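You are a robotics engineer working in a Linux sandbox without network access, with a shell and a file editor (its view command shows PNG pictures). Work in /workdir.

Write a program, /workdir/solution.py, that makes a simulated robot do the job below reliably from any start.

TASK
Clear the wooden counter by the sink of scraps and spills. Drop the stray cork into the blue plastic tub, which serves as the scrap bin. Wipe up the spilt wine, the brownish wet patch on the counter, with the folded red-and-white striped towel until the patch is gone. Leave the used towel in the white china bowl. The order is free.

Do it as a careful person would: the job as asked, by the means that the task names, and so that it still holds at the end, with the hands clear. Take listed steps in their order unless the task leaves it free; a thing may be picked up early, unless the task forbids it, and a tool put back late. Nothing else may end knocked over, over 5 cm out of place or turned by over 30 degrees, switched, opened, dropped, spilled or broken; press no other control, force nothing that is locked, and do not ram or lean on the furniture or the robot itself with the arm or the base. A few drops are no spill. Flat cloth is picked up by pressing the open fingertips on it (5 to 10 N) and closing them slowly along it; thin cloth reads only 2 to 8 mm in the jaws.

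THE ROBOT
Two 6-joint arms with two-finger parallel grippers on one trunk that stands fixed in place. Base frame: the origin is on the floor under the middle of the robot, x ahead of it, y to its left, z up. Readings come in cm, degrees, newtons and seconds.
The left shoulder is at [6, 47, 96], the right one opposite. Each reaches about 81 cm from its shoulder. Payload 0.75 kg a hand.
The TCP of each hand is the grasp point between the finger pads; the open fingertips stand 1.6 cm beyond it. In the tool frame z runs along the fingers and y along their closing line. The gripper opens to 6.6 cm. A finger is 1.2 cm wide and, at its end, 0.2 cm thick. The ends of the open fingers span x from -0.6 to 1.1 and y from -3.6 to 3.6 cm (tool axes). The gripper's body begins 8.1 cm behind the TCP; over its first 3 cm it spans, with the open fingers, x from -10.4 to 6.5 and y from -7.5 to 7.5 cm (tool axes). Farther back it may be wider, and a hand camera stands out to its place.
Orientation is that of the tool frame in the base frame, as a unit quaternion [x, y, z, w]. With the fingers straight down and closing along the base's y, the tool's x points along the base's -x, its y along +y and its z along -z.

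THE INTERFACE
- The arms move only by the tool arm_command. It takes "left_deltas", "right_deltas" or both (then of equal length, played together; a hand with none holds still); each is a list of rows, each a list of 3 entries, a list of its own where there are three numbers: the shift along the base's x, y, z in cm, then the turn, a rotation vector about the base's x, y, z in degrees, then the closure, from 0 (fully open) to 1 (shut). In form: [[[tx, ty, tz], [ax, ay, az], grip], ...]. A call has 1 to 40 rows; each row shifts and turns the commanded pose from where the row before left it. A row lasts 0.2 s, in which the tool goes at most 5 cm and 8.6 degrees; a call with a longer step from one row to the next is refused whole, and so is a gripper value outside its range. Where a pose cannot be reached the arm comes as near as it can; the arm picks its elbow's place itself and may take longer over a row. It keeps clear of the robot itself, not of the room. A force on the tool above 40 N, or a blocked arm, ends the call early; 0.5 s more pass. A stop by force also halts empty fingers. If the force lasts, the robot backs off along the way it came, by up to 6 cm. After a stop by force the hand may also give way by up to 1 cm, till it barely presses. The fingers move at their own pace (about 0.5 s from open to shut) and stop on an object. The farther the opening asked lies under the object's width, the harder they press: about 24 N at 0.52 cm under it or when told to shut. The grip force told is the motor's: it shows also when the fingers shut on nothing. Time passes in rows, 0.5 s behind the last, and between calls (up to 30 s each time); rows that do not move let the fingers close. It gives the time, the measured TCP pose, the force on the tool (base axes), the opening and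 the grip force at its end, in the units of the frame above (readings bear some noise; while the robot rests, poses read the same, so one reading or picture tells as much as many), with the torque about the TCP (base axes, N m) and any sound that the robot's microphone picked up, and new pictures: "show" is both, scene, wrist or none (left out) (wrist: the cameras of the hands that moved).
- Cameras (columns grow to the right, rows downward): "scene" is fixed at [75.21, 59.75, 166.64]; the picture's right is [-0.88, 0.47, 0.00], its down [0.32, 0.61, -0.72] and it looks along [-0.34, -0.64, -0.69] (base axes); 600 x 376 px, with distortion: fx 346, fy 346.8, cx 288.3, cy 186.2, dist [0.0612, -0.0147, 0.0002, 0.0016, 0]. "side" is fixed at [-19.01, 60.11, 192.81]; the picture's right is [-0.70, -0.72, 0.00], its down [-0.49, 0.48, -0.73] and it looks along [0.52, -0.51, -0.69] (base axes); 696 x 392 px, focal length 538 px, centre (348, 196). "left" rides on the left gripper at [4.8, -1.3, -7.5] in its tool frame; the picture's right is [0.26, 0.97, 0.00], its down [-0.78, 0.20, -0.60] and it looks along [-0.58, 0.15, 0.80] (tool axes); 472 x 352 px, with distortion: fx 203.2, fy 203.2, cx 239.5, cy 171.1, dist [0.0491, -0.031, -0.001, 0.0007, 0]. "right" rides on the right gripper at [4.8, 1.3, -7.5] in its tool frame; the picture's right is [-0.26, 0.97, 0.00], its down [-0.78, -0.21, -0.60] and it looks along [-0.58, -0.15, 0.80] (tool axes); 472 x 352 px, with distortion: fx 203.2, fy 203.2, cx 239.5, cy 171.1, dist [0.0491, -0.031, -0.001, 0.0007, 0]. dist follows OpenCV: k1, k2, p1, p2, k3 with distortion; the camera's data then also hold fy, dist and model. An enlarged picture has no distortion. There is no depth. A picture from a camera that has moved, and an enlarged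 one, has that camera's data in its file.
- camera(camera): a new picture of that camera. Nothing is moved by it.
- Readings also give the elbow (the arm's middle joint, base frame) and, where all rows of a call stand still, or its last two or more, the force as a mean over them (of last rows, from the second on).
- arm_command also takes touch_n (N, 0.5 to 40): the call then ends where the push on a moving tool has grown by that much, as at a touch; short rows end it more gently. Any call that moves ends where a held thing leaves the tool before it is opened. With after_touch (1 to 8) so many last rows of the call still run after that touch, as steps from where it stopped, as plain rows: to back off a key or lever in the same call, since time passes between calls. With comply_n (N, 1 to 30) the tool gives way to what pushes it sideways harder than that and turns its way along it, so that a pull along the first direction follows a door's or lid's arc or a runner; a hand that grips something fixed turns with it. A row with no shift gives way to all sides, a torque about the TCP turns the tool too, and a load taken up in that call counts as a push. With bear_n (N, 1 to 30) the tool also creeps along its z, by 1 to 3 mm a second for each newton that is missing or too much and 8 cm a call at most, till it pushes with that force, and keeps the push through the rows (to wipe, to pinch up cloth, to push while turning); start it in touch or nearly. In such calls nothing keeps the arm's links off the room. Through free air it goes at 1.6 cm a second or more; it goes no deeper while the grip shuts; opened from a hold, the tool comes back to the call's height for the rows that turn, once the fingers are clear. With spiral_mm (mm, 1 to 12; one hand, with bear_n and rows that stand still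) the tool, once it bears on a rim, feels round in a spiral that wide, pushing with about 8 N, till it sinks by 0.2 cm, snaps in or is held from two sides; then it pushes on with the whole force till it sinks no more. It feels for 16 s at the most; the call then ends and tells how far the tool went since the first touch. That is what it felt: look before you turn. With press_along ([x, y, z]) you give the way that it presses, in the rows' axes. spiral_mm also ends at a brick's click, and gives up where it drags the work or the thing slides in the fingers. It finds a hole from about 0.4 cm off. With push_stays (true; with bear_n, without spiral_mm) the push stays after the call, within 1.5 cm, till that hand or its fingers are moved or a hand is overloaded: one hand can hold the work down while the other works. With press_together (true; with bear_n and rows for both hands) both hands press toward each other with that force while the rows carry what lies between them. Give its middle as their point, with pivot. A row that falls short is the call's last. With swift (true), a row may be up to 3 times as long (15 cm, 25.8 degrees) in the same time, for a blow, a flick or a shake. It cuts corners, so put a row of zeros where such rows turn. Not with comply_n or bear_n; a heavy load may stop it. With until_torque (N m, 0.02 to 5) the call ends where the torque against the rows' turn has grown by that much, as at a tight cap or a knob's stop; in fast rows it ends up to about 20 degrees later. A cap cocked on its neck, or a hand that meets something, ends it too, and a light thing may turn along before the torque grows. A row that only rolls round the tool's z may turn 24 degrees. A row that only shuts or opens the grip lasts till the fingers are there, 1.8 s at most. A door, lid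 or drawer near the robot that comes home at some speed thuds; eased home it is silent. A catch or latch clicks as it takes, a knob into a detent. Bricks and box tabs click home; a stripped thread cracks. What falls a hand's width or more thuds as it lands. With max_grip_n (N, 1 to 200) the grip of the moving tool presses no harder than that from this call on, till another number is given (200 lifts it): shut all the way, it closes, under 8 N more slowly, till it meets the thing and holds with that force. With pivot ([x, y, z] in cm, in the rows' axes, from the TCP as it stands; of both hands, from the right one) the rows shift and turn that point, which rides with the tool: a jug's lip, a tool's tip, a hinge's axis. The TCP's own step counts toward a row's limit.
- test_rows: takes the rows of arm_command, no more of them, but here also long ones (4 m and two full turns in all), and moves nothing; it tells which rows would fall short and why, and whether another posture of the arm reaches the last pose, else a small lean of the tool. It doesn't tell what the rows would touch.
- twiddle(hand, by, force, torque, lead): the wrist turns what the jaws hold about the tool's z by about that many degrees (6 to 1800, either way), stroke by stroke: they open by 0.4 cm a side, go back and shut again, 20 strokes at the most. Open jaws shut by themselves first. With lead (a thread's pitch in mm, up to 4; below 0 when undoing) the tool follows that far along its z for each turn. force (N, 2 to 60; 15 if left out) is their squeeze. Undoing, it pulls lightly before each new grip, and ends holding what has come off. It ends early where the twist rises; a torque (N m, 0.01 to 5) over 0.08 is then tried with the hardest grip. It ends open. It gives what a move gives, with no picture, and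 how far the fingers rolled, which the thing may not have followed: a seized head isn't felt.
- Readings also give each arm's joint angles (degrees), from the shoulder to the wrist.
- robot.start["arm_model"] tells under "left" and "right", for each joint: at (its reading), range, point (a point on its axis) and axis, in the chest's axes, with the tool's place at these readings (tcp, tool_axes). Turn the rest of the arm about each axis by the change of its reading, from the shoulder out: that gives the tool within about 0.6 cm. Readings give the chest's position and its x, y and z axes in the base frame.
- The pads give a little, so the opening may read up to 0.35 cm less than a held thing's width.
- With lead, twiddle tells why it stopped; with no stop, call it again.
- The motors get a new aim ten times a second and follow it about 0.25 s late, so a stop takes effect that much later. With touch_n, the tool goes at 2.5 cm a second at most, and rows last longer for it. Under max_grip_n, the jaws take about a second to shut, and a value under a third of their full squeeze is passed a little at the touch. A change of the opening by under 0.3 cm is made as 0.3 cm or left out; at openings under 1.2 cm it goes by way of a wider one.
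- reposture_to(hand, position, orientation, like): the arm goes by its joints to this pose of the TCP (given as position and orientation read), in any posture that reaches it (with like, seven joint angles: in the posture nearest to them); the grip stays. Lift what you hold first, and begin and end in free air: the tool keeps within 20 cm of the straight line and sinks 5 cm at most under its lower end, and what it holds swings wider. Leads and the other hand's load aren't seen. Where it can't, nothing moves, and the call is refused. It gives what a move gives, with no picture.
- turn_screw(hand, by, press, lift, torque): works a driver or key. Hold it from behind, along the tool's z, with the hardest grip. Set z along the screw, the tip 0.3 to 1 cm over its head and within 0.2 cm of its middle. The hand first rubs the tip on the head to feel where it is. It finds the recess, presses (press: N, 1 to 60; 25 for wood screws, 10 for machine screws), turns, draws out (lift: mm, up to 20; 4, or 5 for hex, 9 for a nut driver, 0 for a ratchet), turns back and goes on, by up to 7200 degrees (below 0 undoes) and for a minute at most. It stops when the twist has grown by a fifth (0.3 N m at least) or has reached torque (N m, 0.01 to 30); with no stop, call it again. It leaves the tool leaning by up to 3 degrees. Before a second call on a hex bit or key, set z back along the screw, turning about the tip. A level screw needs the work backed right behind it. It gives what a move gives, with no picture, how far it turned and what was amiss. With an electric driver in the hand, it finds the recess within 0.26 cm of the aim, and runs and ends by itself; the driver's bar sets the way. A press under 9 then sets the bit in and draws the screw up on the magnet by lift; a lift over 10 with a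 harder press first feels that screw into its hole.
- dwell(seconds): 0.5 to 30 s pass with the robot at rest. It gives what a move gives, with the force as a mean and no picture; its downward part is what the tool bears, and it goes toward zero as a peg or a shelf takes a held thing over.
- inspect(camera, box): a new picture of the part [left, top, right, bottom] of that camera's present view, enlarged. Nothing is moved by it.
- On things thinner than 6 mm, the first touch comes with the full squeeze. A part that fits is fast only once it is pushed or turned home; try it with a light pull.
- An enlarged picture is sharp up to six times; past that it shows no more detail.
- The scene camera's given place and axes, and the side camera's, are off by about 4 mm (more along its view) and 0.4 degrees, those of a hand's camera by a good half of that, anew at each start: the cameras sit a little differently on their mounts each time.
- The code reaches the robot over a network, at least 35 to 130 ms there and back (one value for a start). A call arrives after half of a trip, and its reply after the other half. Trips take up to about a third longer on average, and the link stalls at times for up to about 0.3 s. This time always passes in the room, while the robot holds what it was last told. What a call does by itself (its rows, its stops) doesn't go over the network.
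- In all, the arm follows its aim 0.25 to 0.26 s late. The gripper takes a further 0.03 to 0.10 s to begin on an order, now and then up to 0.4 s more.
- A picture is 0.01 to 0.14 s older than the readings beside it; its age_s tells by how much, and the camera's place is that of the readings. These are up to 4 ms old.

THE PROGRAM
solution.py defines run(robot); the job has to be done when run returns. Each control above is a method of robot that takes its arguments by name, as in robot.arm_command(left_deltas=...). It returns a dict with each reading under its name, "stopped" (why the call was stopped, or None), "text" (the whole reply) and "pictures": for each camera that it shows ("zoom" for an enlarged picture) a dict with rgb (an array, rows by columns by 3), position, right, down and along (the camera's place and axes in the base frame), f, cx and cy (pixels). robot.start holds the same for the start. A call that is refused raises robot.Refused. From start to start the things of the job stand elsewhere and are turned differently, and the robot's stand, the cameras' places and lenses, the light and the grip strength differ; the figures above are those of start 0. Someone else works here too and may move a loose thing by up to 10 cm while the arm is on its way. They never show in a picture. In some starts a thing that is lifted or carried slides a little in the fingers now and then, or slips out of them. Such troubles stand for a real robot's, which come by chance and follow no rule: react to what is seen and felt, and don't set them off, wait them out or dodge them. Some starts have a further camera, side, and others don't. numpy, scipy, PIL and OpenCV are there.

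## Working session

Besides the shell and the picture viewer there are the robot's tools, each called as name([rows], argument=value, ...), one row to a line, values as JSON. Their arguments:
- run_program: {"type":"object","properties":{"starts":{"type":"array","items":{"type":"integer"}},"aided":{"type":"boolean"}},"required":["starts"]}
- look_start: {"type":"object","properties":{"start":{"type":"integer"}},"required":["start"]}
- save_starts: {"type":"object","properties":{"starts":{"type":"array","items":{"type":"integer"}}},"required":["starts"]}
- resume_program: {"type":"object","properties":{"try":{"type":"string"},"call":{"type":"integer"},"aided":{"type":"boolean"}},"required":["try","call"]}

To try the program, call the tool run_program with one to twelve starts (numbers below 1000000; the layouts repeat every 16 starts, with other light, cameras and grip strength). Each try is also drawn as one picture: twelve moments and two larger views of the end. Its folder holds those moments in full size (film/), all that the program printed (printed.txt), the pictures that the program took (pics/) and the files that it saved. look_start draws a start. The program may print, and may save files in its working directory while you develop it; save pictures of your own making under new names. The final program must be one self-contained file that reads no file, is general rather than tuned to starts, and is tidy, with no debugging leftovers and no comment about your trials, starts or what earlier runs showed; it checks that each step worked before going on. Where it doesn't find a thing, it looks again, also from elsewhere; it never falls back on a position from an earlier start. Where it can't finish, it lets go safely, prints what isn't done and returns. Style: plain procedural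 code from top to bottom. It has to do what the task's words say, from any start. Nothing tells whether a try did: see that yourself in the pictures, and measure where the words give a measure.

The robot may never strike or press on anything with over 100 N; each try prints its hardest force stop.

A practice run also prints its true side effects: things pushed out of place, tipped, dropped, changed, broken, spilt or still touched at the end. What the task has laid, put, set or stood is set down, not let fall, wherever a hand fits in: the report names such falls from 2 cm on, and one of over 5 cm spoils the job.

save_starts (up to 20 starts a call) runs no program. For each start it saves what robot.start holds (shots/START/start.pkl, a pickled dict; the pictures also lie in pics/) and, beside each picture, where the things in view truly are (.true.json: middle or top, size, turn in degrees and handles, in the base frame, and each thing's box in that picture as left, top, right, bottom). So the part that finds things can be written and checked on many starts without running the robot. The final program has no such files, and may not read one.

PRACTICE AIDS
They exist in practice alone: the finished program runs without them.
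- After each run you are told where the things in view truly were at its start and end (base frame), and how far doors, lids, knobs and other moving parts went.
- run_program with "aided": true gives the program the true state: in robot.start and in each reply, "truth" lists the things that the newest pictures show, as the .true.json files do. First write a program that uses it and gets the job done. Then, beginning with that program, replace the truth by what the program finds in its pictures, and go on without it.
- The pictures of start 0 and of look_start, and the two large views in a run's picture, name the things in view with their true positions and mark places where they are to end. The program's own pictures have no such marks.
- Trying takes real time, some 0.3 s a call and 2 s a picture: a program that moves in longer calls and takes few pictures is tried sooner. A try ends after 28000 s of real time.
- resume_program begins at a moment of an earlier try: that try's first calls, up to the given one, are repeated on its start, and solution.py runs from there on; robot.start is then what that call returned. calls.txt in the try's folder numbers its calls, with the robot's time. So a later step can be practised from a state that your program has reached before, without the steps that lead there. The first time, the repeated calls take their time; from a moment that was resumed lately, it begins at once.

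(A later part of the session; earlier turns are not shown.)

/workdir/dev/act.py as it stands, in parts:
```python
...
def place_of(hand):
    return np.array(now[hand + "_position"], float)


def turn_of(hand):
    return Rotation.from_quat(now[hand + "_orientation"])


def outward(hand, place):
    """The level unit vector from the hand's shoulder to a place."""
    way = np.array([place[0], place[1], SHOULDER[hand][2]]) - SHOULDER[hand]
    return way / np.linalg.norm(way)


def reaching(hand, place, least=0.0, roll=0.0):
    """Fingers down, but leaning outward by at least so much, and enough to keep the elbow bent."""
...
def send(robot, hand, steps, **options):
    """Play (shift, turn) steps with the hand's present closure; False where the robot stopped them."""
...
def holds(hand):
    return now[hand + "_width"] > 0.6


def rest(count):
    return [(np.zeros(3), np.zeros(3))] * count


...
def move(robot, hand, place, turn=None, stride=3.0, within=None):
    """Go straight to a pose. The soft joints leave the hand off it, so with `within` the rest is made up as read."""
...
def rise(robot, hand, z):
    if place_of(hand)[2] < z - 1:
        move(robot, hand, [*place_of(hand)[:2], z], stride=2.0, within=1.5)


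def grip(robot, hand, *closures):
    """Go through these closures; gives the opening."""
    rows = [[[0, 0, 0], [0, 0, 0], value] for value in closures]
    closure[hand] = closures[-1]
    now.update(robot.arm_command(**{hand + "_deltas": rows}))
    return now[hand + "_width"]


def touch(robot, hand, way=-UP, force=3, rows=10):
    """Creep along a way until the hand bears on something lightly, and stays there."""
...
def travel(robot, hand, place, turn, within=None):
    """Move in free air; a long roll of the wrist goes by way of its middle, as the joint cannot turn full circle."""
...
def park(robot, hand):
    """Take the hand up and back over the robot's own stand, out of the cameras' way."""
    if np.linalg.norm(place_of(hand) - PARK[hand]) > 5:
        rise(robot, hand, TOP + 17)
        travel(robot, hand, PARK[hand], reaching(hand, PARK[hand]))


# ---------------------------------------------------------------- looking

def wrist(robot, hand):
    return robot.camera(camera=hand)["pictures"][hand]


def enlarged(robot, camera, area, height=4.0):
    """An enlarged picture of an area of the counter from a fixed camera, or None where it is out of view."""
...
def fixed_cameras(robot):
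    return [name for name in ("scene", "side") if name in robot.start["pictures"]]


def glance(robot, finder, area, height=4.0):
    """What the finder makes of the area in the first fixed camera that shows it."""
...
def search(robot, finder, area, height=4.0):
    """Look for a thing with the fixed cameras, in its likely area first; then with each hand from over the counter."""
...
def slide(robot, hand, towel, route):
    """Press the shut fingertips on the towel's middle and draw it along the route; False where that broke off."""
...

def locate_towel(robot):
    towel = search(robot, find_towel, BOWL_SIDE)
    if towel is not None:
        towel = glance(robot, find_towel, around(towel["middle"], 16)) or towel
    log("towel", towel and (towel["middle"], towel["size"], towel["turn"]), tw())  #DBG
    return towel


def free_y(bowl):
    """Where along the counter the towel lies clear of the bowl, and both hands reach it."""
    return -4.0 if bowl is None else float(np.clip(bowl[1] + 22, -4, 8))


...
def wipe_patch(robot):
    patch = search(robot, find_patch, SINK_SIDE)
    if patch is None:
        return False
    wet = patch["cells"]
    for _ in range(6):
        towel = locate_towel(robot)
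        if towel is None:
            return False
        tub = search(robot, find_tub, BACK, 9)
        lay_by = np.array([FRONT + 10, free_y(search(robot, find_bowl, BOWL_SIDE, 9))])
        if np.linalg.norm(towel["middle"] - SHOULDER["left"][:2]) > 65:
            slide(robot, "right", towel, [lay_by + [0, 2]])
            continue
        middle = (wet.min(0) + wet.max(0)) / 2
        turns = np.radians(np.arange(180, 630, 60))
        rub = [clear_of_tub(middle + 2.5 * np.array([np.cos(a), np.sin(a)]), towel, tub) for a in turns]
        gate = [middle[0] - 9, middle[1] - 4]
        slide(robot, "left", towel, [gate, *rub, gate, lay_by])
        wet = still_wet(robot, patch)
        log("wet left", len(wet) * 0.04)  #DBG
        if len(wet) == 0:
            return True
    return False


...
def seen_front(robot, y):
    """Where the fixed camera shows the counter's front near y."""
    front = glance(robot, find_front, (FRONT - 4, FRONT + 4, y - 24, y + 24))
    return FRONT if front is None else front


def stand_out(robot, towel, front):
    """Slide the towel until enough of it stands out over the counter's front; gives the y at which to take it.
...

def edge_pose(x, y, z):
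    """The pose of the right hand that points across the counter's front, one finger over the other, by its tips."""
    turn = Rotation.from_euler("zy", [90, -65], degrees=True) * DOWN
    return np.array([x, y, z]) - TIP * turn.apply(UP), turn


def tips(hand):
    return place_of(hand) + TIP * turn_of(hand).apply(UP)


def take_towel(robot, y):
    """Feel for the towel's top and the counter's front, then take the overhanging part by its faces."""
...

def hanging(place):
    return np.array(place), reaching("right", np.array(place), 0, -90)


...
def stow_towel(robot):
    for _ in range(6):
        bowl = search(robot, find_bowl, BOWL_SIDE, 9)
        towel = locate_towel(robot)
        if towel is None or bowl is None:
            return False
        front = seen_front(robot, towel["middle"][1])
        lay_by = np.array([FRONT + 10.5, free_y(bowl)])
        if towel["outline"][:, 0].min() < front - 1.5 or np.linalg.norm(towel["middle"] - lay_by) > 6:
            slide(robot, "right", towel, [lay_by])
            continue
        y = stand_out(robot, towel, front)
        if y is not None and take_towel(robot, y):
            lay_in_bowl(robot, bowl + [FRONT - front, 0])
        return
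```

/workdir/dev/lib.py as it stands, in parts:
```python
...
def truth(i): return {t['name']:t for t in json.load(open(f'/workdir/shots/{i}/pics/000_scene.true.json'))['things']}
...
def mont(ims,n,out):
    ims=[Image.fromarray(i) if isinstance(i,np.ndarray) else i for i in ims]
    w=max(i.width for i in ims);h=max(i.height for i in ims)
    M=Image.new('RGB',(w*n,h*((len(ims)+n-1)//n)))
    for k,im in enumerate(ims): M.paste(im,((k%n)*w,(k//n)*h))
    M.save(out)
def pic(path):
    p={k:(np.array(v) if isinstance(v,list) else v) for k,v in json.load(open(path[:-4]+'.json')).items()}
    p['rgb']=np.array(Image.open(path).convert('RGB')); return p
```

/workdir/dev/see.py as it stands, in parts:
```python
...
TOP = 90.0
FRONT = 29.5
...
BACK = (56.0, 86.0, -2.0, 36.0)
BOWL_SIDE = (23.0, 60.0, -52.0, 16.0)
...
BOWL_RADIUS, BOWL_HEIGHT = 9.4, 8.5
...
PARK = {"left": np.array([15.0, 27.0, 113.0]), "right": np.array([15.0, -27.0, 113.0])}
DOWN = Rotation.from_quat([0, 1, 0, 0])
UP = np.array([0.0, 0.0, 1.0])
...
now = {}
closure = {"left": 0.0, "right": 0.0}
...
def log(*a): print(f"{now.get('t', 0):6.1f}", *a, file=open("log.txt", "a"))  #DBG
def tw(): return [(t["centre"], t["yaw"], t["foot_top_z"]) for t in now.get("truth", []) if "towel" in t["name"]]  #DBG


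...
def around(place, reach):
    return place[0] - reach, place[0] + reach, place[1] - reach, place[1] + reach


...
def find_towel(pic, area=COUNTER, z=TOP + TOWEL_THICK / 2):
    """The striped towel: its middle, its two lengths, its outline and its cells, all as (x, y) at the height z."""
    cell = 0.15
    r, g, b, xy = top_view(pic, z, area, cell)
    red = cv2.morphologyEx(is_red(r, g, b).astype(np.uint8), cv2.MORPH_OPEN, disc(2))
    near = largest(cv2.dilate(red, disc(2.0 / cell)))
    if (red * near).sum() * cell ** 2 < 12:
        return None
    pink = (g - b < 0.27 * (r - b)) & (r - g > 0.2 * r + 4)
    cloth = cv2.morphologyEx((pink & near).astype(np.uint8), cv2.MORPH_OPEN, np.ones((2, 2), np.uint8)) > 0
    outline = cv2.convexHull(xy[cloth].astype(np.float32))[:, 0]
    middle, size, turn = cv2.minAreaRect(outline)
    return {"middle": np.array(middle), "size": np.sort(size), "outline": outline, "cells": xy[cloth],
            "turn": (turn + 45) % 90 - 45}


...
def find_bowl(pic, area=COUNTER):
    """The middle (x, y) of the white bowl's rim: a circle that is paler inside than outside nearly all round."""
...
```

run_program(starts=[0,2,4,5,7,9,11,12,13,14,23,26], aided=true)

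```text
start 0: the program ran to its end; ended at 119 s after 91 calls; force stops 0; side effects: none; picture: runs/022_start0/film.png
truly, at the start (base frame, cm): cork middle [55.1, 32.9, 91.3], turned -58.0 degrees; food tub middle [74.5, 21.7, 94.0], turned -111.0 degrees; folded tea towel middle [40.7, 1.2, 90.8], turned -33.0 degrees; china bowl middle [43.7, -25.0, 94.3], turned -90.0 degrees; bagged parcel middle [65.1, -38.3, 98.0], turned -90.0 degrees
truly, at the end (base frame, cm): cork middle [55.1, 32.9, 91.3], turned -58.0 degrees; food tub middle [74.5, 21.7, 94.0], turned -111.0 degrees; folded tea towel middle [42.0, -23.0, 95.8], turned -17.0 degrees; china bowl middle [43.7, -25.0, 94.3], turned -90.0 degrees

start 2: the program ran to its end; ended at 118 s after 95 calls; force stops 0; side effects: clean towel was laid on the spill, not wiped over it; picture: runs/022_start2/film.png
truly, at the start (base frame, cm): cork middle [48.6, 29.1, 91.3], turned 110.0 degrees; food tub middle [74.4, 20.4, 94.0], turned 1.0 degrees; folded tea towel middle [37.1, 0.9, 90.8], turned -90.0 degrees; china bowl middle [42.5, -25.0, 94.3], turned -90.0 degrees; bagged parcel middle [63.9, -38.3, 98.0], turned -90.0 degrees
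truly, at the end (base frame, cm): cork middle [48.6, 29.1, 91.3], turned 110.0 degrees; food tub middle [74.4, 20.4, 94.0], turned 1.0 degrees; folded tea towel middle [36.4, -29.0, 97.2], turned -59.0 degrees; china bowl middle [42.5, -25.0, 94.3], turned -90.0 degrees

start 4: the program ran to its end; ended at 96 s after 76 calls; force stops 0; side effects: clean towel was laid on the spill, not wiped over it; picture: runs/022_start4/film.png
truly, at the start (base frame, cm): cork middle [40.5, 18.3, 91.3], turned 179.0 degrees; food tub middle [70.6, 11.2, 94.0], turned 149.0 degrees; folded tea towel middle [39.3, -7.7, 90.8], turned -95.0 degrees; china bowl middle [41.2, -35.0, 94.3], turned -90.0 degrees
truly, at the end (base frame, cm): cork middle [40.5, 18.3, 91.3], turned 179.0 degrees; food tub middle [70.6, 11.2, 94.0], turned 149.0 degrees; folded tea towel middle [40.8, -33.8, 95.7], turned -80.0 degrees; china bowl middle [41.2, -35.0, 94.3], turned -90.0 degrees

start 5: the program ran to its end; ended at 125 s after 97 calls; force stops 0; side effects: none; picture: runs/022_start5/film.png
truly, at the start (base frame, cm): cork middle [44.7, 7.8, 91.3], turned 88.0 degrees; food tub middle [65.7, 14.1, 94.0], turned 107.0 degrees; folded tea towel middle [42.3, -14.1, 90.8], turned 89.0 degrees; china bowl middle [40.0, -37.0, 94.3], turned -90.0 degrees
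truly, at the end (base frame, cm): cork middle [44.7, 7.8, 91.3], turned 88.0 degrees; food tub middle [65.7, 14.1, 94.0], turned 107.0 degrees; folded tea towel middle [40.6, -38.7, 96.2], turned 94.0 degrees; china bowl middle [40.0, -37.0, 94.3], turned -90.0 degrees

start 7: the program ran to its end; ended at 135 s after 109 calls; force stops 0; side effects: none; picture: runs/022_start7/film.png
truly, at the start (base frame, cm): cork middle [36.1, 20.1, 91.3], turned -48.0 degrees; food tub middle [69.8, 15.5, 94.0], turned 75.0 degrees; folded tea towel middle [38.5, -13.1, 90.8], turned 65.0 degrees; china bowl middle [40.0, -35.8, 94.3], turned -90.0 degrees
truly, at the end (base frame, cm): cork middle [36.1, 20.1, 91.3], turned -48.0 degrees; food tub middle [69.8, 15.5, 94.0], turned 75.0 degrees; folded tea towel middle [39.5, -36.9, 95.3], turned 110.0 degrees; china bowl middle [39.3, -36.3, 94.3], turned -104.0 degrees

start 9: the program ran to its end; ended at 126 s after 94 calls; force stops 0; side effects: none; picture: runs/022_start9/film.png
truly, at the start (base frame, cm): cork middle [51.3, 18.2, 91.3], turned 65.0 degrees; food tub middle [66.2, 20.3, 94.0], turned -26.0 degrees; folded tea towel middle [40.2, -14.4, 90.8], turned 90.0 degrees; china bowl middle [40.0, -38.5, 94.3], turned -90.0 degrees
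truly, at the end (base frame, cm): cork middle [51.3, 18.2, 91.3], turned 65.0 degrees; food tub middle [66.2, 20.3, 94.0], turned -26.0 degrees; folded tea towel middle [39.0, -38.1, 95.0], turned 114.0 degrees; china bowl middle [39.9, -38.7, 94.3], turned -92.0 degrees

start 11: the program ran to its end; ended at 139 s after 110 calls; force stops 0; side effects: none; picture: runs/022_start11/film.png
truly, at the start (base frame, cm): cork middle [33.7, 8.9, 91.3], turned 117.0 degrees; food tub middle [66.3, 19.9, 94.0], turned 5.0 degrees; folded tea towel middle [39.5, -10.6, 90.8], turned 139.0 degrees; china bowl middle [40.0, -36.9, 94.3], turned -90.0 degrees
truly, at the end (base frame, cm): cork middle [33.7, 8.9, 91.3], turned 117.0 degrees; food tub middle [66.3, 19.9, 94.0], turned 5.0 degrees; folded tea towel middle [39.1, -37.0, 94.6], turned 161.0 degrees; china bowl middle [40.0, -37.1, 94.3], turned -89.0 degrees

start 12: the program ran to its end; ended at 120 s after 97 calls; force stops 0; side effects: clean towel was laid on the spill, not wiped over it; picture: runs/022_start12/film.png
truly, at the start (base frame, cm): cork middle [51.5, 33.9, 91.3], turned -67.0 degrees; food tub middle [73.7, 26.1, 94.0], turned -166.0 degrees; folded tea towel middle [43.4, 2.2, 90.8], turned -69.0 degrees; china bowl middle [41.6, -25.0, 94.3], turned -90.0 degrees; bagged parcel middle [63.0, -38.3, 98.0], turned -90.0 degrees
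truly, at the end (base frame, cm): cork middle [51.5, 33.9, 91.3], turned -67.0 degrees; food tub middle [73.7, 26.1, 94.0], turned -166.0 degrees; folded tea towel middle [39.1, -27.7, 97.3], turned -22.0 degrees; china bowl middle [41.5, -25.0, 94.3], turned -89.0 degrees

start 13: the program ran to its end; ended at 124 s after 94 calls; force stops 0; side effects: clean towel was laid on the spill, not wiped over it; picture: runs/022_start13/film.png
truly, at the start (base frame, cm): cork middle [41.2, 20.6, 91.3], turned -79.0 degrees; food tub middle [73.6, 20.1, 94.0], turned 112.0 degrees; folded tea towel middle [43.1, 0.7, 90.8], turned -89.0 degrees; china bowl middle [40.0, -28.1, 94.3], turned -90.0 degrees; bagged parcel middle [61.4, -41.4, 98.0], turned -90.0 degrees
truly, at the end (base frame, cm): cork middle [41.2, 20.6, 91.3], turned -79.0 degrees; food tub middle [73.6, 20.1, 94.0], turned 112.0 degrees; folded tea towel middle [40.3, -31.6, 96.8], turned -52.0 degrees; china bowl middle [40.0, -28.1, 94.3], turned -91.0 degrees

start 14: the program ran to its end; ended at 117 s after 93 calls; force stops 0; side effects: none; picture: runs/022_start14/film.png
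truly, at the start (base frame, cm): cork middle [44.7, 14.8, 91.3], turned -129.0 degrees; food tub middle [68.8, 15.7, 94.0], turned -22.0 degrees; folded tea towel middle [39.4, -14.9, 90.8], turned -91.0 degrees; china bowl middle [40.0, -36.1, 94.3], turned -90.0 degrees
truly, at the end (base frame, cm): cork middle [44.7, 14.8, 91.3], turned -129.0 degrees; food tub middle [68.8, 15.7, 94.0], turned -22.0 degrees; folded tea towel middle [35.9, -37.4, 96.3], turned -67.0 degrees; china bowl middle [40.0, -36.1, 94.3], turned -90.0 degrees

start 23: the program ran to its end; ended at 133 s after 109 calls; force stops 0; side effects: none; picture: runs/022_start23/film.png
truly, at the start (base frame, cm): cork middle [36.1, 20.1, 91.3], turned -48.0 degrees; food tub middle [69.8, 15.5, 94.0], turned 75.0 degrees; folded tea towel middle [38.5, -13.1, 90.8], turned 65.0 degrees; china bowl middle [40.0, -35.8, 94.3], turned -90.0 degrees
truly, at the end (base frame, cm): cork middle [36.1, 20.1, 91.3], turned -48.0 degrees; food tub middle [69.8, 15.5, 94.0], turned 75.0 degrees; folded tea towel middle [40.7, -35.3, 95.6], turned 114.0 degrees; china bowl middle [40.0, -35.6, 94.3], turned -92.0 degrees

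start 26: the program ran to its end; ended at 99 s after 77 calls; force stops 0; side effects: clean towel was laid on the spill, not wiped over it; picture: runs/022_start26/film.png
truly, at the start (base frame, cm): cork middle [55.9, 23.9, 91.3], turned -88.0 degrees; food tub middle [67.7, 8.6, 94.0], turned -154.0 degrees; folded tea towel middle [39.7, -6.3, 90.8], turned -57.0 degrees; china bowl middle [40.0, -32.9, 94.3], turned -90.0 degrees
truly, at the end (base frame, cm): cork middle [55.9, 23.9, 91.3], turned -88.0 degrees; food tub middle [67.7, 8.6, 94.0], turned -154.0 degrees; folded tea towel middle [39.2, -31.0, 96.8], turned -61.0 degrees; china bowl middle [39.9, -32.7, 94.3], turned -88.0 degrees
```

```bash
cd /workdir && for s in 0 2 4 5 7 9 11 12 13 14 23 26; do echo "== $s"; grep -E " P |STOP" runs/022_start$s/log.txt | grep -v -E "over|end" | cut -c12-120; done
python3 - <<'EOF'
import sys,glob; sys.path.insert(0,'/workdir/dev')
from lib import *
ims=[]
for s in (0,2,4,5,7,9,11,12,13,14,23,26):
    z=sorted(glob.glob(f'/workdir/runs/022_start{s}/pics/*_zoom.png'))[-5:]
    r=sorted(glob.glob(f'/workdir/runs/022_start{s}/pics/*_right.png'))[-2:]
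    for f in (z[1],z[2],z[4],r[1]):
        im=Image.open(f).convert('RGB')
        w,h=im.size
        im=im.crop((w*0.15,h*0.05,w*0.85,h*0.75)) if 'zoom' in f else im.crop((150,20,390,200))
        im=im.resize((200,150)); ImageDraw.Draw(im).text((3,3),f'{s}',fill=(255,255,0)); ims.append(im)
mont(ims,8,'/workdir/dev/m1.png')
EOF
```

```text
== 0
held hand 14.6 towel -0.4 1.8 z 1.6..17.2 bowl [43.7, -25.0] -90.0 0
laid hand 26.2 towel -2.1 1.5 z 0.6..11.5 bowl [43.7, -25.0] -90.0 0
press hand 9.6 towel -1.7 2.0 z 0.2..11.4 bowl [43.7, -25.0] -90.0 0
== 2
held hand 14.7 towel 1.0 0.1 z 5.2..15.4 bowl [42.5, -25.0] -90.0 0
laid hand 26.2 towel -6.3 -3.9 z 3.0..11.5 bowl [42.5, -25.0] -90.0 0
press hand 5.1 towel -6.3 -3.8 z 4.1..12.4 bowl [42.5, -25.0] -90.0 0
== 4
held hand 14.6 towel -2.1 1.2 z 4.0..16.7 bowl [41.2, -35.0] -90.0 0
laid hand 25.8 towel -1.7 0.8 z 0.6..12.8 bowl [41.2, -35.0] -90.0 0
press hand 9.3 towel -0.4 1.2 z 0.0..11.6 bowl [41.2, -35.0] -90.0 0
== 5
held hand 14.6 towel -2.1 -4.3 z 6.3..17.6 bowl [40.0, -37.0] -90.0 0
laid hand 25.8 towel 0.9 -2.0 z -1.0..13.1 bowl [40.0, -37.0] -90.0 0
press hand 5.2 towel 0.9 -1.8 z -0.7..13.0 bowl [40.0, -37.0] -90.0 0
== 7
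held hand 14.6 towel -0.6 0.4 z -0.6..18.2 bowl [39.0, -35.8] -106.0 7
laid hand 25.7 towel -0.9 -0.6 z -1.5..11.9 bowl [39.6, -36.1] -106.0 0
press hand 9.8 towel 0.2 -0.7 z -0.3..10.9 bowl [39.4, -36.2] -104.0 0
== 9
held hand 14.8 towel -1.4 -0.2 z 0.0..16.7 bowl [40.0, -38.7] -93.0 1
laid hand 25.8 towel -1.3 -0.2 z -0.3..12.7 bowl [40.0, -38.7] -93.0 0
press hand 10.5 towel -0.7 0.6 z -0.7..10.7 bowl [40.0, -38.7] -93.0 0
== 11
held hand 14.6 towel 0.1 -1.1 z 3.3..17.2 bowl [40.0, -36.9] -90.0 0
laid hand 25.9 towel -1.9 0.0 z 0.4..13.5 bowl [40.0, -36.9] -90.0 0
press hand 8.6 towel -0.8 0.2 z -0.6..9.4 bowl [40.1, -37.0] -89.0 1
== 12
held hand 14.6 towel 1.1 -3.4 z -0.3..19.9 bowl [41.6, -25.0] -90.0 0
laid hand 26.1 towel -1.8 -2.0 z -0.8..15.7 bowl [41.6, -25.0] -90.0 0
press hand 6.3 towel -3.0 -2.8 z -1.0..15.7 bowl [41.6, -25.0] -90.0 0
== 13
held hand 14.5 towel -0.2 -3.8 z -0.3..16.5 bowl [40.0, -28.1] -90.0 0
laid hand 26.1 towel -0.8 -4.4 z -1.1..14.0 bowl [40.0, -28.1] -91.0 0
press hand 9.6 towel 0.3 -3.6 z -1.1..14.5 bowl [40.0, -28.1] -91.0 0
== 14
held hand 14.6 towel -3.7 -1.2 z 0.2..17.3 bowl [40.0, -36.1] -90.0 0
laid hand 25.8 towel -4.4 -1.2 z 0.2..12.7 bowl [40.0, -36.1] -90.0 0
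press hand 11.4 towel -4.0 -1.3 z 0.2..13.1 bowl [40.0, -36.1] -90.0 0
== 23
held hand 14.7 towel -2.6 0.7 z -0.4..18.6 bowl [40.0, -35.6] -92.0 0
laid hand 25.5 towel -1.8 -0.6 z -1.2..12.0 bowl [40.0, -35.6] -92.0 0
press hand 6.1 towel 0.8 0.6 z 0.1..11.5 bowl [40.0, -35.6] -92.0 0
== 26
held hand 14.7 towel -2.0 3.1 z 0.0..15.6 bowl [39.7, -32.7] -88.0 4
laid hand 25.7 towel -1.0 3.0 z 0.2..12.5 bowl [40.0, -32.7] -88.0 0
press hand 9.8 towel -0.2 1.5 z 0.2..13.3 bowl [40.0, -32.7] -88.0 0
```

View /workdir/dev/m1.png

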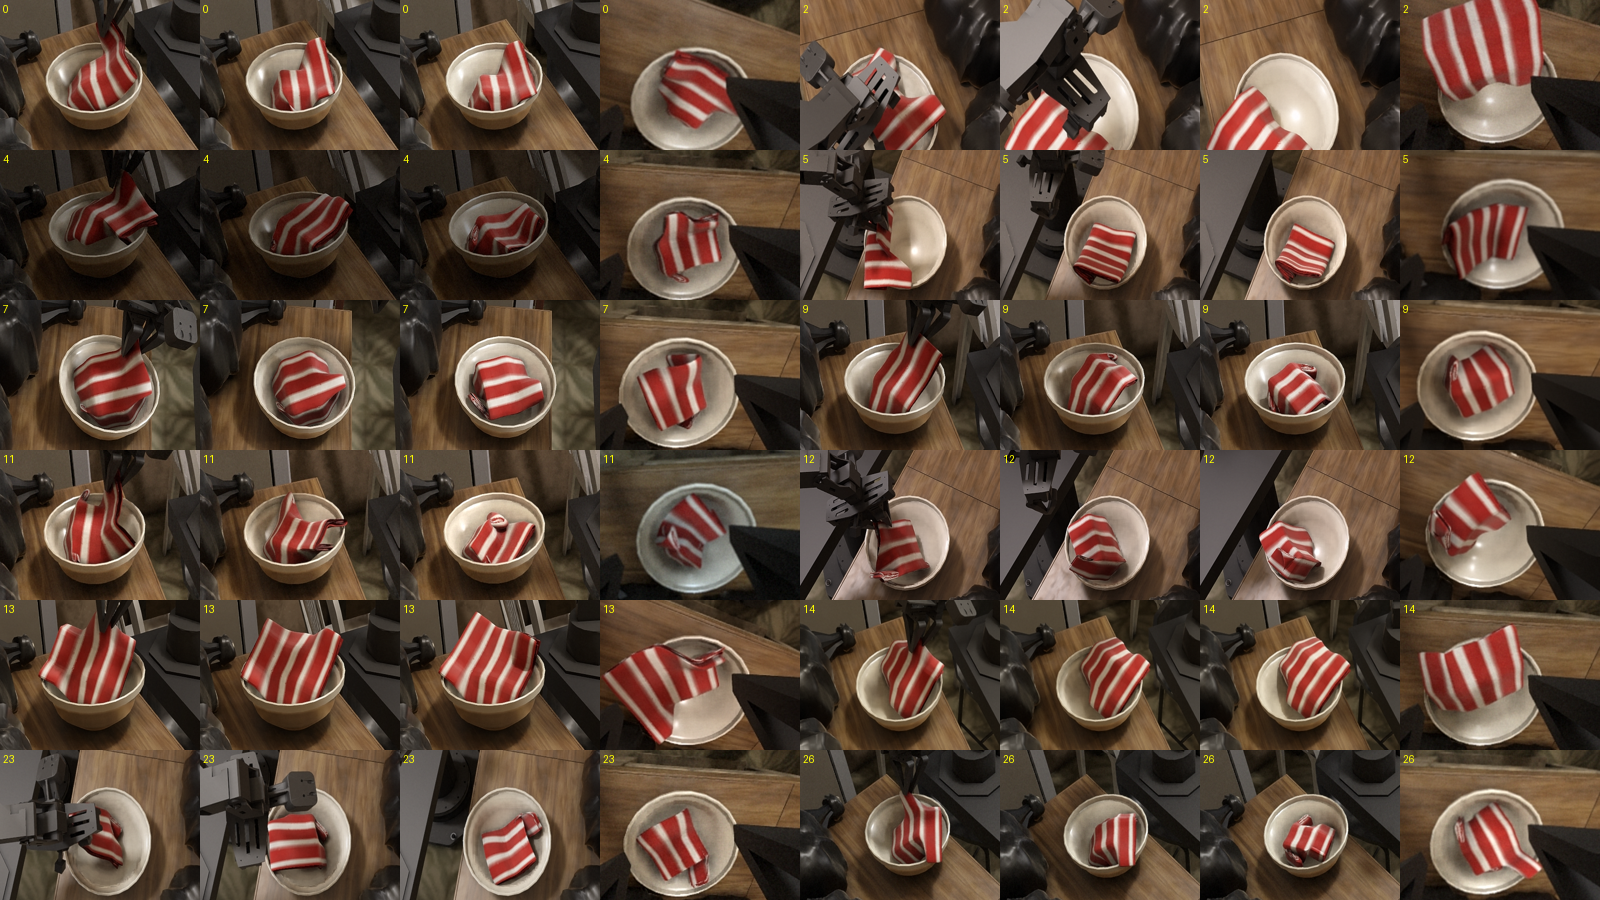

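```bash
cd /workdir && python3 - <<'EOF'
import re,glob,numpy as np
for f in sorted(glob.glob('runs/02[12]_start*/log.txt')):
    t=open(f).read()
    g=re.search(r'grip (\S+) \[\s*(\S+)\s+(\S+)\s+(\S+?)\s*\] \[\(\[(\S+), (\S+), (\S+)\], (\S+),',t)
    o=re.search(r'over hand (\S+) towel (\S+) (\S+) z (\S+)\.\.(\S+) bowl \[(\S+), (\S+)\]',t)
    h=re.search(r'held hand (\S+) towel (\S+) (\S+)',t)
    if not g: print(f,'nog'); continue
    g=[float(v) for v in g.groups()]
    if not o: print(f[5:16],'grip off',round(g[5]-g[2],1)); continue
    o=[float(v) for v in o.groups()];h=[float(v) for v in h.groups()]
    w=np.array([o[5]-6,o[6]+47]);w/=np.linalg.norm(w);l=np.array([-w[1],w[0]])
    print(f[5:16],'yaw',round((g[7]+45)%90-45),'grip off',round(g[5]-g[2],1),'| over lat',round(np.dot(o[1:3],l),1),'out',round(np.dot(o[1:3],w),1),'len',round(o[0]-o[3],1),'| held lat',round(np.dot(h[1:3],l),1),'out',round(np.dot(h[1:3],w),1))
EOF
```

```text
021_start0/ yaw -33 grip off 1.7 | over lat -0.6 out 0.9 len 18.6 | held lat 1.8 out -1.7
021_start11 yaw -36 grip off 0.5 | over lat -1.0 out 1.0 len 19.4 | held lat -2.5 out -0.6
021_start12 yaw 27 grip off -2.4 | over lat -1.4 out 1.6 len 17.4 | held lat -1.6 out -2.0
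021_start13 yaw 3 grip off -0.5 | over lat -2.1 out -2.6 len 16.1 | held lat -1.8 out -1.0
021_start14 yaw -2 grip off -0.8 | over lat -0.2 out -3.5 len 14.7 | held lat 0.2 out -4.1
021_start18 yaw 1 grip off -1.3 | over lat -0.7 out -2.4 len 15.5 | held lat -0.2 out -3.3
021_start2/ yaw 1 grip off 0.9 | over lat 0.0 out 2.2 len 17.3 | held lat 0.6 out -2.7
021_start20 yaw -3 grip off -0.5 | over lat 1.8 out -0.1 len 16.3 | held lat 1.7 out -1.1
021_start4/ yaw -3 grip off -0.7 | over lat 1.7 out -0.3 len 16.3 | held lat 1.4 out -1.2
021_start5/ yaw 6 grip off 0.3 | over lat -3.2 out 0.6 len 16.6 | held lat -1.8 out -2.1
021_start7/ yaw -18 grip off 1.1 | over lat 1.2 out 0.5 len 19.0 | held lat -0.5 out -2.6
021_start9/ yaw 3 grip off -1.0 | over lat -0.1 out 1.7 len 18.1 | held lat -0.2 out -1.5
022_start0/ yaw -33 grip off 1.6 | over lat -0.8 out 3.4 len 18.7 | held lat 1.8 out 0.6
022_start11 yaw -37 grip off 1.0 | over lat -1.0 out 3.7 len 19.3 | held lat -1.1 out -0.2
022_start12 yaw 27 grip off -3.8 | over lat -2.1 out 4.9 len 16.7 | held lat -3.5 out -0.9
022_start13 yaw 5 grip off -0.1 | over lat -2.0 out 3.7 len 16.2 | held lat -3.2 out -2.0
022_start14 yaw 1 grip off -0.6 | over lat 0.1 out 1.8 len 15.9 | held lat -0.0 out -3.9
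022_start2/ yaw 1 grip off 0.9 | over lat -0.1 out 5.1 len 13.3 | held lat -0.4 out 0.9
022_start23 yaw -18 grip off 1.3 | over lat 1.2 out 3.3 len 18.9 | held lat 1.5 out -2.3
022_start26 yaw 32 grip off 0.4 | over lat 1.9 out 3.9 len 17.6 | held lat 3.6 out -0.7
022_start4/ yaw -3 grip off -0.5 | over lat 2.0 out 2.1 len 16.2 | held lat 1.8 out -1.6
022_start5/ yaw 7 grip off 0.5 | over lat -3.2 out 2.7 len 16.9 | held lat -3.5 out -3.2
022_start7/ yaw -20 grip off 0.9 | over lat 1.2 out 2.7 len 18.9 | held lat 0.6 out -0.4
022_start9/ yaw 7 grip off -1.5 | over lat -0.6 out 4.2 len 17.4 | held lat 0.1 out -1.4
```

```bash
cd /workdir && sed -n 1,6p runs/022_start5/calls.txt | cut -c1-200; python3 - <<'EOF'
import re,glob,numpy as np,sys,json
sys.path.insert(0,'dev')
from lib import pic
exec(open('dev/see.py').read())
def log(*a): pass
for s in (0,2,4,5,7,9,11,12,13,14,23,26):
    d=f'runs/022_start{s}'
    t=open(d+'/log.txt').read()
    o=re.search(r'over hand (\S+) towel (\S+) (\S+) z (\S+)\.\.(\S+) bowl \[(\S+), (\S+)\]',t); o=[float(v) for v in o.groups()]
    b=np.array(o[5:7])
    z=sorted(glob.glob(d+'/pics/*_zoom.png')); r=sorted(glob.glob(d+'/pics/*_right.png'))
    e=find_bowl(pic(z[0]),BOWL_SIDE)
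    w=[find_bowl(pic(f),around(b,20)) for f in r[-2:]]
    ov=find_bowl(pic(z[-5]),around(b,20)); en=find_bowl(pic(z[-1]),around(b,20))
    tk=re.search(r'tuck \[\s*(\S+)\s+(\S+)',t); tk=np.array([float(v) for v in tk.groups()])
    f=lambda v: None if v is None else np.round(v-b,1)
    print(s,'fixed',f(e),'over',f(ov),'end',f(en),'wrist',f(w[0]),f(w[1]),'tuck hand',f(tk),'towel over',o[1:3])
EOF
```

```text
1 2.4 s arm_command
2 4.8 s arm_command
3 4.8 s inspect
4 4.9 s inspect
5 5.0 s inspect
6 5.1 s inspect
0 fixed [ 0.  -0.8] over [ 0.2 -0.2] end [0.5 1. ] wrist [ 0.2 -0.2] [ 0.  -0.2] tuck hand [-0.2 -0.8] towel over [3.3, 1.0]
2 fixed [-0.5 -0.8] over [-0.5 -1.2] end [ 0. -1.] wrist [0.  0.5] [0.  0.5] tuck hand [ 0.5 -0.7] towel over [4.4, 2.5]
4 fixed [-1.   0.2] over [-0.8  0.5] end [0.  2.2] wrist [ 2.  -0.8] [ 1.2 -0.8] tuck hand [-0.4  0.2] towel over [1.3, 2.6]
5 fixed [-0.2  0. ] over [-0.2  0. ] end [-0.2 -0.5] wrist [-1.8  2. ] [-1.8  1.5] tuck hand [-0.1  0. ] towel over [3.5, -2.3]
7 fixed [0. 0.] over [-0.2  0.8] end [-0.2  0.8] wrist [ 0.8 -1.5] [ 0.2 -1.8] tuck hand [0.  0.1] towel over [2.2, 2.0]
9 fixed [0.  0.5] over [0.  0.8] end [0.8 2. ] wrist [-1. -2.] [-1.2 -1.8] tuck hand [0.2 0.5] towel over [4.2, 0.4]
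11 fixed [ 0.2 -0.6] over [ 0.2 -0.2] end [0.8 1.2] wrist [0.2 0.5] [-0.2  0.8] tuck hand [ 0.2 -0.6] towel over [3.8, 0.1]
12 fixed [-0.4  0.8] over [-0.5  0.5] end [-0.2  0.2] wrist [-1.2 -0.2] [-1.5 -0.2] tuck hand [0.  0.7] towel over [5.3, 0.8]
13 fixed [ 0.2 -0.1] over [0.2 0. ] end [1.2 1. ] wrist [-0.2  0. ] [-0.2 -0.2] tuck hand [-0.1 -0.1] towel over [4.2, 0.1]
14 fixed [-0.5  0.6] over [-0.5  0.8] end [0.  1.5] wrist [-0.5 -1.2] [-0.8 -1. ] tuck hand [-0.1  0.3] towel over [1.7, 0.7]
23 fixed [0.  0.5] over [ 0.  -0.5] end [0.2 0.5] wrist [ 0.8 -1.2] [ 0.8 -1. ] tuck hand [0.5 0.7] towel over [2.7, 2.2]
26 fixed [-0.5 -1.1] over [-0.5 -0.8] end [0.5 0.5] wrist [ 0.2 -1.5] [ 0.2 -1.5] tuck hand [ 0.3 -1.1] towel over [2.9, 3.3]
```

```bash
cd /workdir && python3 - <<'EOF'
import re,glob,numpy as np,sys,json
sys.path.insert(0,'dev')
from lib import pic
exec(open('dev/see.py').read())
def log(*a): pass
for d in sorted(glob.glob('runs/02[12]_start*')):
    t=open(d+'/log.txt').read()
    r=sorted(glob.glob(d+'/pics/*_right.png'))
    out=d[5:]
    for f,k in zip(r[-2:],('laid','end')):
        o=re.search(k+r' hand (\S+) towel (\S+) (\S+) z (\S+)\.\.(\S+) bowl \[(\S+), (\S+)\]',t)
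        if not o: continue
        o=[float(v) for v in o.groups()]
        b=np.array(o[5:7]); p=pic(f); w=find_bowl(p,around(b,20))
        if w is None: out+=' | nobowl'; continue
        tw_=find_towel(p,around(w,26),TOP+BOWL_HEIGHT)
        c=tw_['cells']-w; rr=np.linalg.norm(c,axis=1)
        out+=f" | true {o[1]:4.1f} {o[2]:4.1f} top {o[4]:4.1f} seen {np.round(c.mean(0),1)} out {(rr>9.7).mean():.2f} {(rr>11).mean():.2f} n {len(c)*.0225:.0f}"
    print(out)
EOF
```

```text
021_start0 | true -3.1  0.7 top 11.6 seen [-5.3 -0.7] out 0.14 0.02 n 79 | true -3.3  0.5 top 11.6 seen [-5.4 -0.5] out 0.15 0.01 n 81
021_start11 | true -0.8 -1.0 top 13.0 seen [-2.9 -0.1] out 0.00 0.00 n 81 | true -0.7 -1.1 top 12.9 seen [-3.2  0.4] out 0.01 0.00 n 85
021_start12 | true -2.1 -2.3 top 15.5 seen [-2.  -2.9] out 0.00 0.00 n 63 | true -2.1 -2.6 top 15.7 seen [-2.3 -3.4] out 0.00 0.00 n 66
021_start13 | true  0.1 -2.0 top 11.5 seen [-0.2 -2.8] out 0.03 0.00 n 120 | true -0.5 -0.8 top 11.8 seen [-0.7 -1.7] out 0.00 0.00 n 87
021_start14 | true -3.8 -1.1 top 12.8 seen [-3.9 -0.9] out 0.03 0.00 n 87 | true -3.8 -1.1 top 12.9 seen [-3.7 -1. ] out 0.02 0.00 n 88
021_start18 | true -2.9 -1.9 top 13.4 seen [-3.  -2.1] out 0.03 0.00 n 94 | true -2.6 -1.5 top 13.7 seen [-2.6 -1.7] out 0.04 0.00 n 101
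021_start2 | true -2.6 -0.9 top 13.5 seen [-1.9 -1.8] out 0.01 0.00 n 94 | true -2.4 -0.9 top 13.8 seen [-1.5 -1.3] out 0.01 0.00 n 93
021_start20 | true -1.7  1.3 top 12.0 seen [-3.1  1.6] out 0.05 0.01 n 103 | true -1.3  1.3 top 12.0 seen [-2.7  1.8] out 0.03 0.00 n 99
021_start4 | true -1.8  1.0 top 12.2 seen [-1.9  1. ] out 0.02 0.00 n 103 | true -1.5  1.1 top 12.2 seen [-2.3  1. ] out 0.02 0.00 n 99
021_start5 | true -0.9 -3.4 top 15.1 seen [ 0.7 -4. ] out 0.16 0.04 n 128 | true -0.8 -1.5 top 13.4 seen [ 0.7 -3.3] out 0.01 0.00 n 96
021_start7 | true -1.6  2.8 top 11.7 seen [-2.1  4.6] out 0.13 0.03 n 97 | true -1.6  2.8 top 11.7 seen [-2.2  4.5] out 0.13 0.03 n 100
021_start9 | true -0.9 -0.5 top 11.5 seen [-1.9  0.3] out 0.00 0.00 n 72 | true -0.7 -0.1 top 12.3 seen [-1.9  0.3] out 0.00 0.00 n 67
022_start0 | true -2.1  1.5 top 11.5 seen [-3.  -0.6] out 0.00 0.00 n 75 | true -1.7  2.0 top 11.4 seen [-2.7 -0. ] out 0.00 0.00 n 76
022_start11 | true -1.9  0.0 top 13.5 seen [-2.3  1. ] out 0.01 0.00 n 71 | true -0.9  0.1 top  9.7 seen [-2.1 -0.9] out 0.00 0.00 n 54
022_start12 | true -1.8 -2.0 top 15.7 seen [-1.7 -2.6] out 0.00 0.00 n 63 | true -2.4 -2.7 top 15.6 seen [-2.5 -3.7] out 0.00 0.00 n 64
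022_start13 | true -0.8 -4.4 top 14.0 seen [-0.5 -5.1] out 0.22 0.09 n 142 | true  0.3 -3.5 top 14.6 seen [-0.1 -4.6] out 0.17 0.06 n 133
022_start14 | true -4.4 -1.2 top 12.7 seen [-4.2 -1.1] out 0.05 0.00 n 94 | true -4.1 -1.3 top 12.3 seen [-3.9 -1.5] out 0.05 0.00 n 97
022_start2 | true -6.3 -3.9 top 11.5 seen [-7.  -4.2] out 0.47 0.35 n 134 | true -6.1 -4.0 top 11.7 seen [-6.9 -4.1] out 0.46 0.33 n 131
022_start23 | true -1.8 -0.6 top 12.0 seen [-3.2 -0.5] out 0.00 0.00 n 64 | true  0.7  0.3 top 11.1 seen [ 0.2 -0. ] out 0.00 0.00 n 84
022_start26 | true -1.0  3.0 top 12.5 seen [-1.5  2.1] out 0.03 0.00 n 80 | true -0.7  1.7 top 13.4 seen [-0.3  1.6] out 0.04 0.00 n 85
022_start4 | true -1.7  0.8 top 12.8 seen [-3.9  0.9] out 0.05 0.01 n 90 | true -0.4  1.2 top 11.5 seen [-2.3  0.7] out 0.00 0.00 n 76
022_start5 | true  0.9 -2.0 top 13.1 seen [ 0.5 -3.2] out 0.06 0.02 n 102 | true  0.6 -1.7 top 12.8 seen [-0.3 -2.5] out 0.01 0.00 n 87
022_start7 | true -0.9 -0.6 top 11.9 seen [-1.7 -0.7] out 0.00 0.00 n 67 | true  0.2 -0.6 top 10.9 seen [-1.  -0.5] out 0.00 0.00 n 81
022_start9 | true -1.3 -0.2 top 12.7 seen [-2.   0.3] out 0.00 0.00 n 71 | true -0.9  0.6 top 10.7 seen [-1.8  0.4] out 0.00 0.00 n 66
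```

```bash
cd /workdir && cp dev/act.py dev/act_v1.py && python3 - <<'EOF'
s=open('dev/act.py').read()
i=s.index('def hanging(place):')
s=s[:i]+'''def fetch_towel(robot, bowl):
    """Bring the towel to the counter's front and take it; True where the right hand holds it."""
    for _ in range(4):
        towel = locate_towel(robot, bowl)
        if towel is None:
            return False
        front = seen_front(robot, towel["middle"][1])
        lay_by = np.array([FRONT + 10.5, free_y(bowl)])
        if towel["outline"][:, 0].min() > front - 1.5 and np.linalg.norm(towel["middle"] - lay_by) < 6:
            y = stand_out(robot, towel, front)
            return y is not None and take_towel(robot, y)
        slide(robot, "right", towel, [lay_by])
    return False


def locate_bowl(robot, before=None):
    """The bowl's middle. The towel or a hand may hide part of its rim, so a small difference from before is ignored."""
    if before is None:
        return search(robot, find_bowl, BOWL_SIDE, 9)
    bowl = glance(robot, find_bowl, around(before, 23), 9)
    return before if bowl is None or np.linalg.norm(bowl - before) < 3 else bowl


def look_into_bowl(robot, bowl):
    """The bowl's middle as the right hand sees it from above, and the towel's cells, reckoned from there."""
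    way = outward("right", bowl)
    spot = np.array([*bowl, TOP + 25]) - 9 * way + 2 * np.cross(UP, way)
    closure["right"] = 0.0
    rise(robot, "right", TOP + 19)
    travel(robot, "right", spot, reaching("right", spot))
    pic = wrist(robot, "right")
    seen = find_bowl(pic, around(bowl, 16))
    if seen is None or np.linalg.norm(seen - bowl) > 4:
        seen = bowl
    towel = find_towel(pic, around(bowl, 24), TOP + BOWL_HEIGHT)
    return seen, np.zeros((0, 2)) if towel is None else towel["cells"] - seen


def share_inside(cloth):
    return np.mean(np.linalg.norm(cloth, axis=1) < BOWL_RADIUS + 0.3) if len(cloth) else 0.0


def lay_in_bowl(robot, bowl, error):
    """Lift the towel till it hangs free, let its lower edge into the bowl and lay it back against the near side."""
    hand = "right"
    y = place_of(hand)[1]
    move(robot, hand, np.array([FRONT + 7, y, TOP + 18]), across_front(25), 2.0)
    place = np.array([bowl[0], (y + bowl[1]) / 2 + 6, TOP + 30])
    move(robot, hand, place, reaching(hand, place, 0, -90), 2.0)
    for out, height, lean in ((1.5, 30, 0), (1.5, 30, 0), (1.5, 23, 0), (-2, 20, 20), (-5, 16.5, 40), (-5.5, 13.5, 45)):
        if not holds(hand):
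            return
        if height == 30:
            bowl = locate_bowl(robot, bowl)
        place = np.array([*(bowl + error), TOP + height]) + out * outward(hand, bowl)
        if not move(robot, hand, place, reaching(hand, place, lean, -90), 2.0 if height == 30 else 1.2, 1.2):
            break
    log("release", place_of(hand), now["right_width"], tw())  #DBG
    enlarged(robot, "scene", around(bowl, 14), 12)  #DBG
    grip(robot, hand, 0.6, 0.45, 0.3, 0.3)
    move(robot, hand, place_of(hand) + 4 * UP - 5 * turn_of(hand).apply(UP), stride=1.5)


def tuck_in(robot, bowl, cloth):
    """Stroke what hangs out back over the rim with the shut fingers, and press the towel down in the bowl."""
    hand = "right"
    closure[hand] = 1.0
    side = np.array([*cloth.mean(0), 0])
    route = [(side * min(1, 2 / np.linalg.norm(side)), 15)]
    if share_inside(cloth) < 0.78:
        side /= np.linalg.norm(side)
        end = min(np.percentile(cloth @ side[:2], 98) + 3, 19 - 6 * max(side[0], 0))
        route = [(end * side, 9), (12 * side, 11.5), (9 * side, 12.3), (1.5 * side, 12.3)]
    route = [np.array([*bowl, TOP + height]) + shift for shift, height in route]
    travel(robot, hand, np.array([*route[0][:2], TOP + 20]), reaching(hand, route[0]))
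    for place in route:
        if not move(robot, hand, place, reaching(hand, place), 1.2, 0.6):
            return
        log("tuck", place_of(hand), tw())  #DBG
    for _ in range(5):
        before = place_of(hand)[2]
        send(robot, hand, rest(6), bear_n=8, press_along=[0, 0, -1])
        if place_of(hand)[2] > before - 0.25 or place_of(hand)[2] < TOP + 7.5:
            return


def stow_towel(robot):
    bowl, tucks = None, 0
    for _ in range(10):
        bowl = locate_bowl(robot, bowl)
        if bowl is None:
            return False
        seen, cloth = look_into_bowl(robot, bowl)
        log("bowl", bowl, seen, round(share_inside(cloth), 2), tw(), [(t["centre"], t["yaw"]) for t in now.get("truth", []) if "bowl" in t["name"]])  #DBG
        if share_inside(cloth) < 0.2:
            park(robot, "right")
            if fetch_towel(robot, bowl):
                lay_in_bowl(robot, bowl, 0.8 * (seen - bowl))
            tucks = 0
        elif tucks == 3 or (tucks and share_inside(cloth) >= 0.78):
            return share_inside(cloth) >= 0.7
        else:
            tuck_in(robot, bowl, cloth)
            tucks += 1
        withdraw(robot, "right")
    return False


# ---------------------------------------------------------------- the job

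def run(robot):
    now.update(robot.start)
    jobs = ((bin_cork, "the cork is not in the tub"), (wipe_patch, "the wine is not wiped up"),
            (stow_towel, "the towel is not in the bowl"))
    for hand in PARK:
        park(robot, hand)
    for job, missing in jobs:
        try:
            done = job(robot)
        except robot.Refused as refusal:
            print("Refused:", refusal)
            done = False
        if not done:
            print("Not done:", missing)
        for hand in PARK:
            withdraw(robot, hand)
        log("job", job.__name__, done)  #DBG
    for camera in fixed_cameras(robot): enlarged(robot, camera, (28, 80, -48, 36))  #DBG
'''
s=s.replace('''def edge_pose(x, y, z):
    """The pose of the right hand that points across the counter's front, one finger over the other, by its tips."""
    turn = Rotation.from_euler("zy", [90, -65], degrees=True) * DOWN
''','''def across_front(lean):
    """One finger over the other, leaning ahead by so much."""
    return Rotation.from_euler("zy", [90, -lean], degrees=True) * DOWN


def edge_pose(x, y, z):
    """The pose of the right hand that points across the counter's front with its fingertips at this place."""
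    turn = across_front(65)
''')
s=s.replace('''def locate_towel(robot):
    towel = search(robot, find_towel, BOWL_SIDE)
    if towel is not None:
        towel = glance(robot, find_towel, around(towel["middle"], 16)) or towel
    log("towel", towel and (towel["middle"], towel["size"], towel["turn"]), tw())  #DBG
    return towel
''','''def locate_towel(robot, bowl=None):
    """The towel on the counter. Its middle is where it gets pressed, so that is kept a hand's width from the bowl."""
    towel = search(robot, find_towel, BOWL_SIDE)
    if towel is None:
        return None
    towel = glance(robot, find_towel, around(towel["middle"], 16)) or towel
    if bowl is not None:
        away = towel["middle"] - bowl
        towel["middle"] = bowl + away * max(1, (BOWL_RADIUS + 7) / np.linalg.norm(away))
    log("towel", towel["middle"], towel["size"], tw())  #DBG
    return towel
''')
s=s.replace('''        towel = locate_towel(robot)
        if towel is None:
            return False
        tub = search(robot, find_tub, BACK, 9)
        lay_by = np.array([FRONT + 10, free_y(search(robot, find_bowl, BOWL_SIDE, 9))])
''','''        bowl = search(robot, find_bowl, BOWL_SIDE, 9)
        towel = locate_towel(robot, bowl)
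        if towel is None:
            return False
        tub = search(robot, find_tub, BACK, 9)
        lay_by = np.array([FRONT + 10, free_y(bowl)])
''')
s=s.replace('''# ---------------------------------------------------------------- looking
''','''def withdraw(robot, hand):
    """Set down what the hand still holds, open it, back it out from beside the counter and park it."""
    if holds(hand) and closure[hand] == 1.0 and place_of(hand)[0] > FRONT:
        touch(robot, hand)
    if closure[hand] == 1.0 and holds(hand):
        grip(robot, hand, 0.5, 0.0, 0.0)
    if place_of(hand)[2] < TOP + 2 and place_of(hand)[0] < FRONT + 1:
        move(robot, hand, np.array([FRONT - 10, *place_of(hand)[1:]]), stride=1.5)
    park(robot, hand)


# ---------------------------------------------------------------- looking
''')
open('dev/act.py','w').write(s)
t=open('dev/see.py').read()
t=t.replace('''    middle, size, turn = cv2.minAreaRect(outline)
    return {"middle": np.array(middle), "size": np.sort(size), "outline": outline, "cells": xy[cloth],
            "turn": (turn + 45) % 90 - 45}''','''    middle, size, _ = cv2.minAreaRect(outline)
    return {"middle": np.array(middle), "size": np.sort(size), "outline": outline, "cells": xy[cloth]}''')
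open('dev/see.py','w').write(t)
EOF
grep -n "size\"" dev/act.py; python3 -c "
import sys; sys.path.insert(0,'dev')
from lib import *
print(truth(0)['cork'])"; grep -h "shut" runs/01[0-7]*/log.txt | head -5
```

```text
299:    log("towel", towel["middle"], towel["size"], tw())  #DBG
{'name': 'cork', 'centre': [55.1, 32.9, 91.3], 'size': [2.6, 2.6, 2.6], 'yaw': -58.0, 'tilt': 0, 'foot_top_z': [90.0, 92.6], 'box': [302, 323, 313, 339]}
  23.8 shut 2.36 [55.1 32.8 91.8]
  28.7 shut 2.35 [33.8  8.8 91.8]
  22.8 shut 2.2 [48.9 28.6 92. ]
  45.4 shut 2.34 [33.8 23.9 92.3]
  22.6 shut 2.27 [44.6  6.9 92.2]
```

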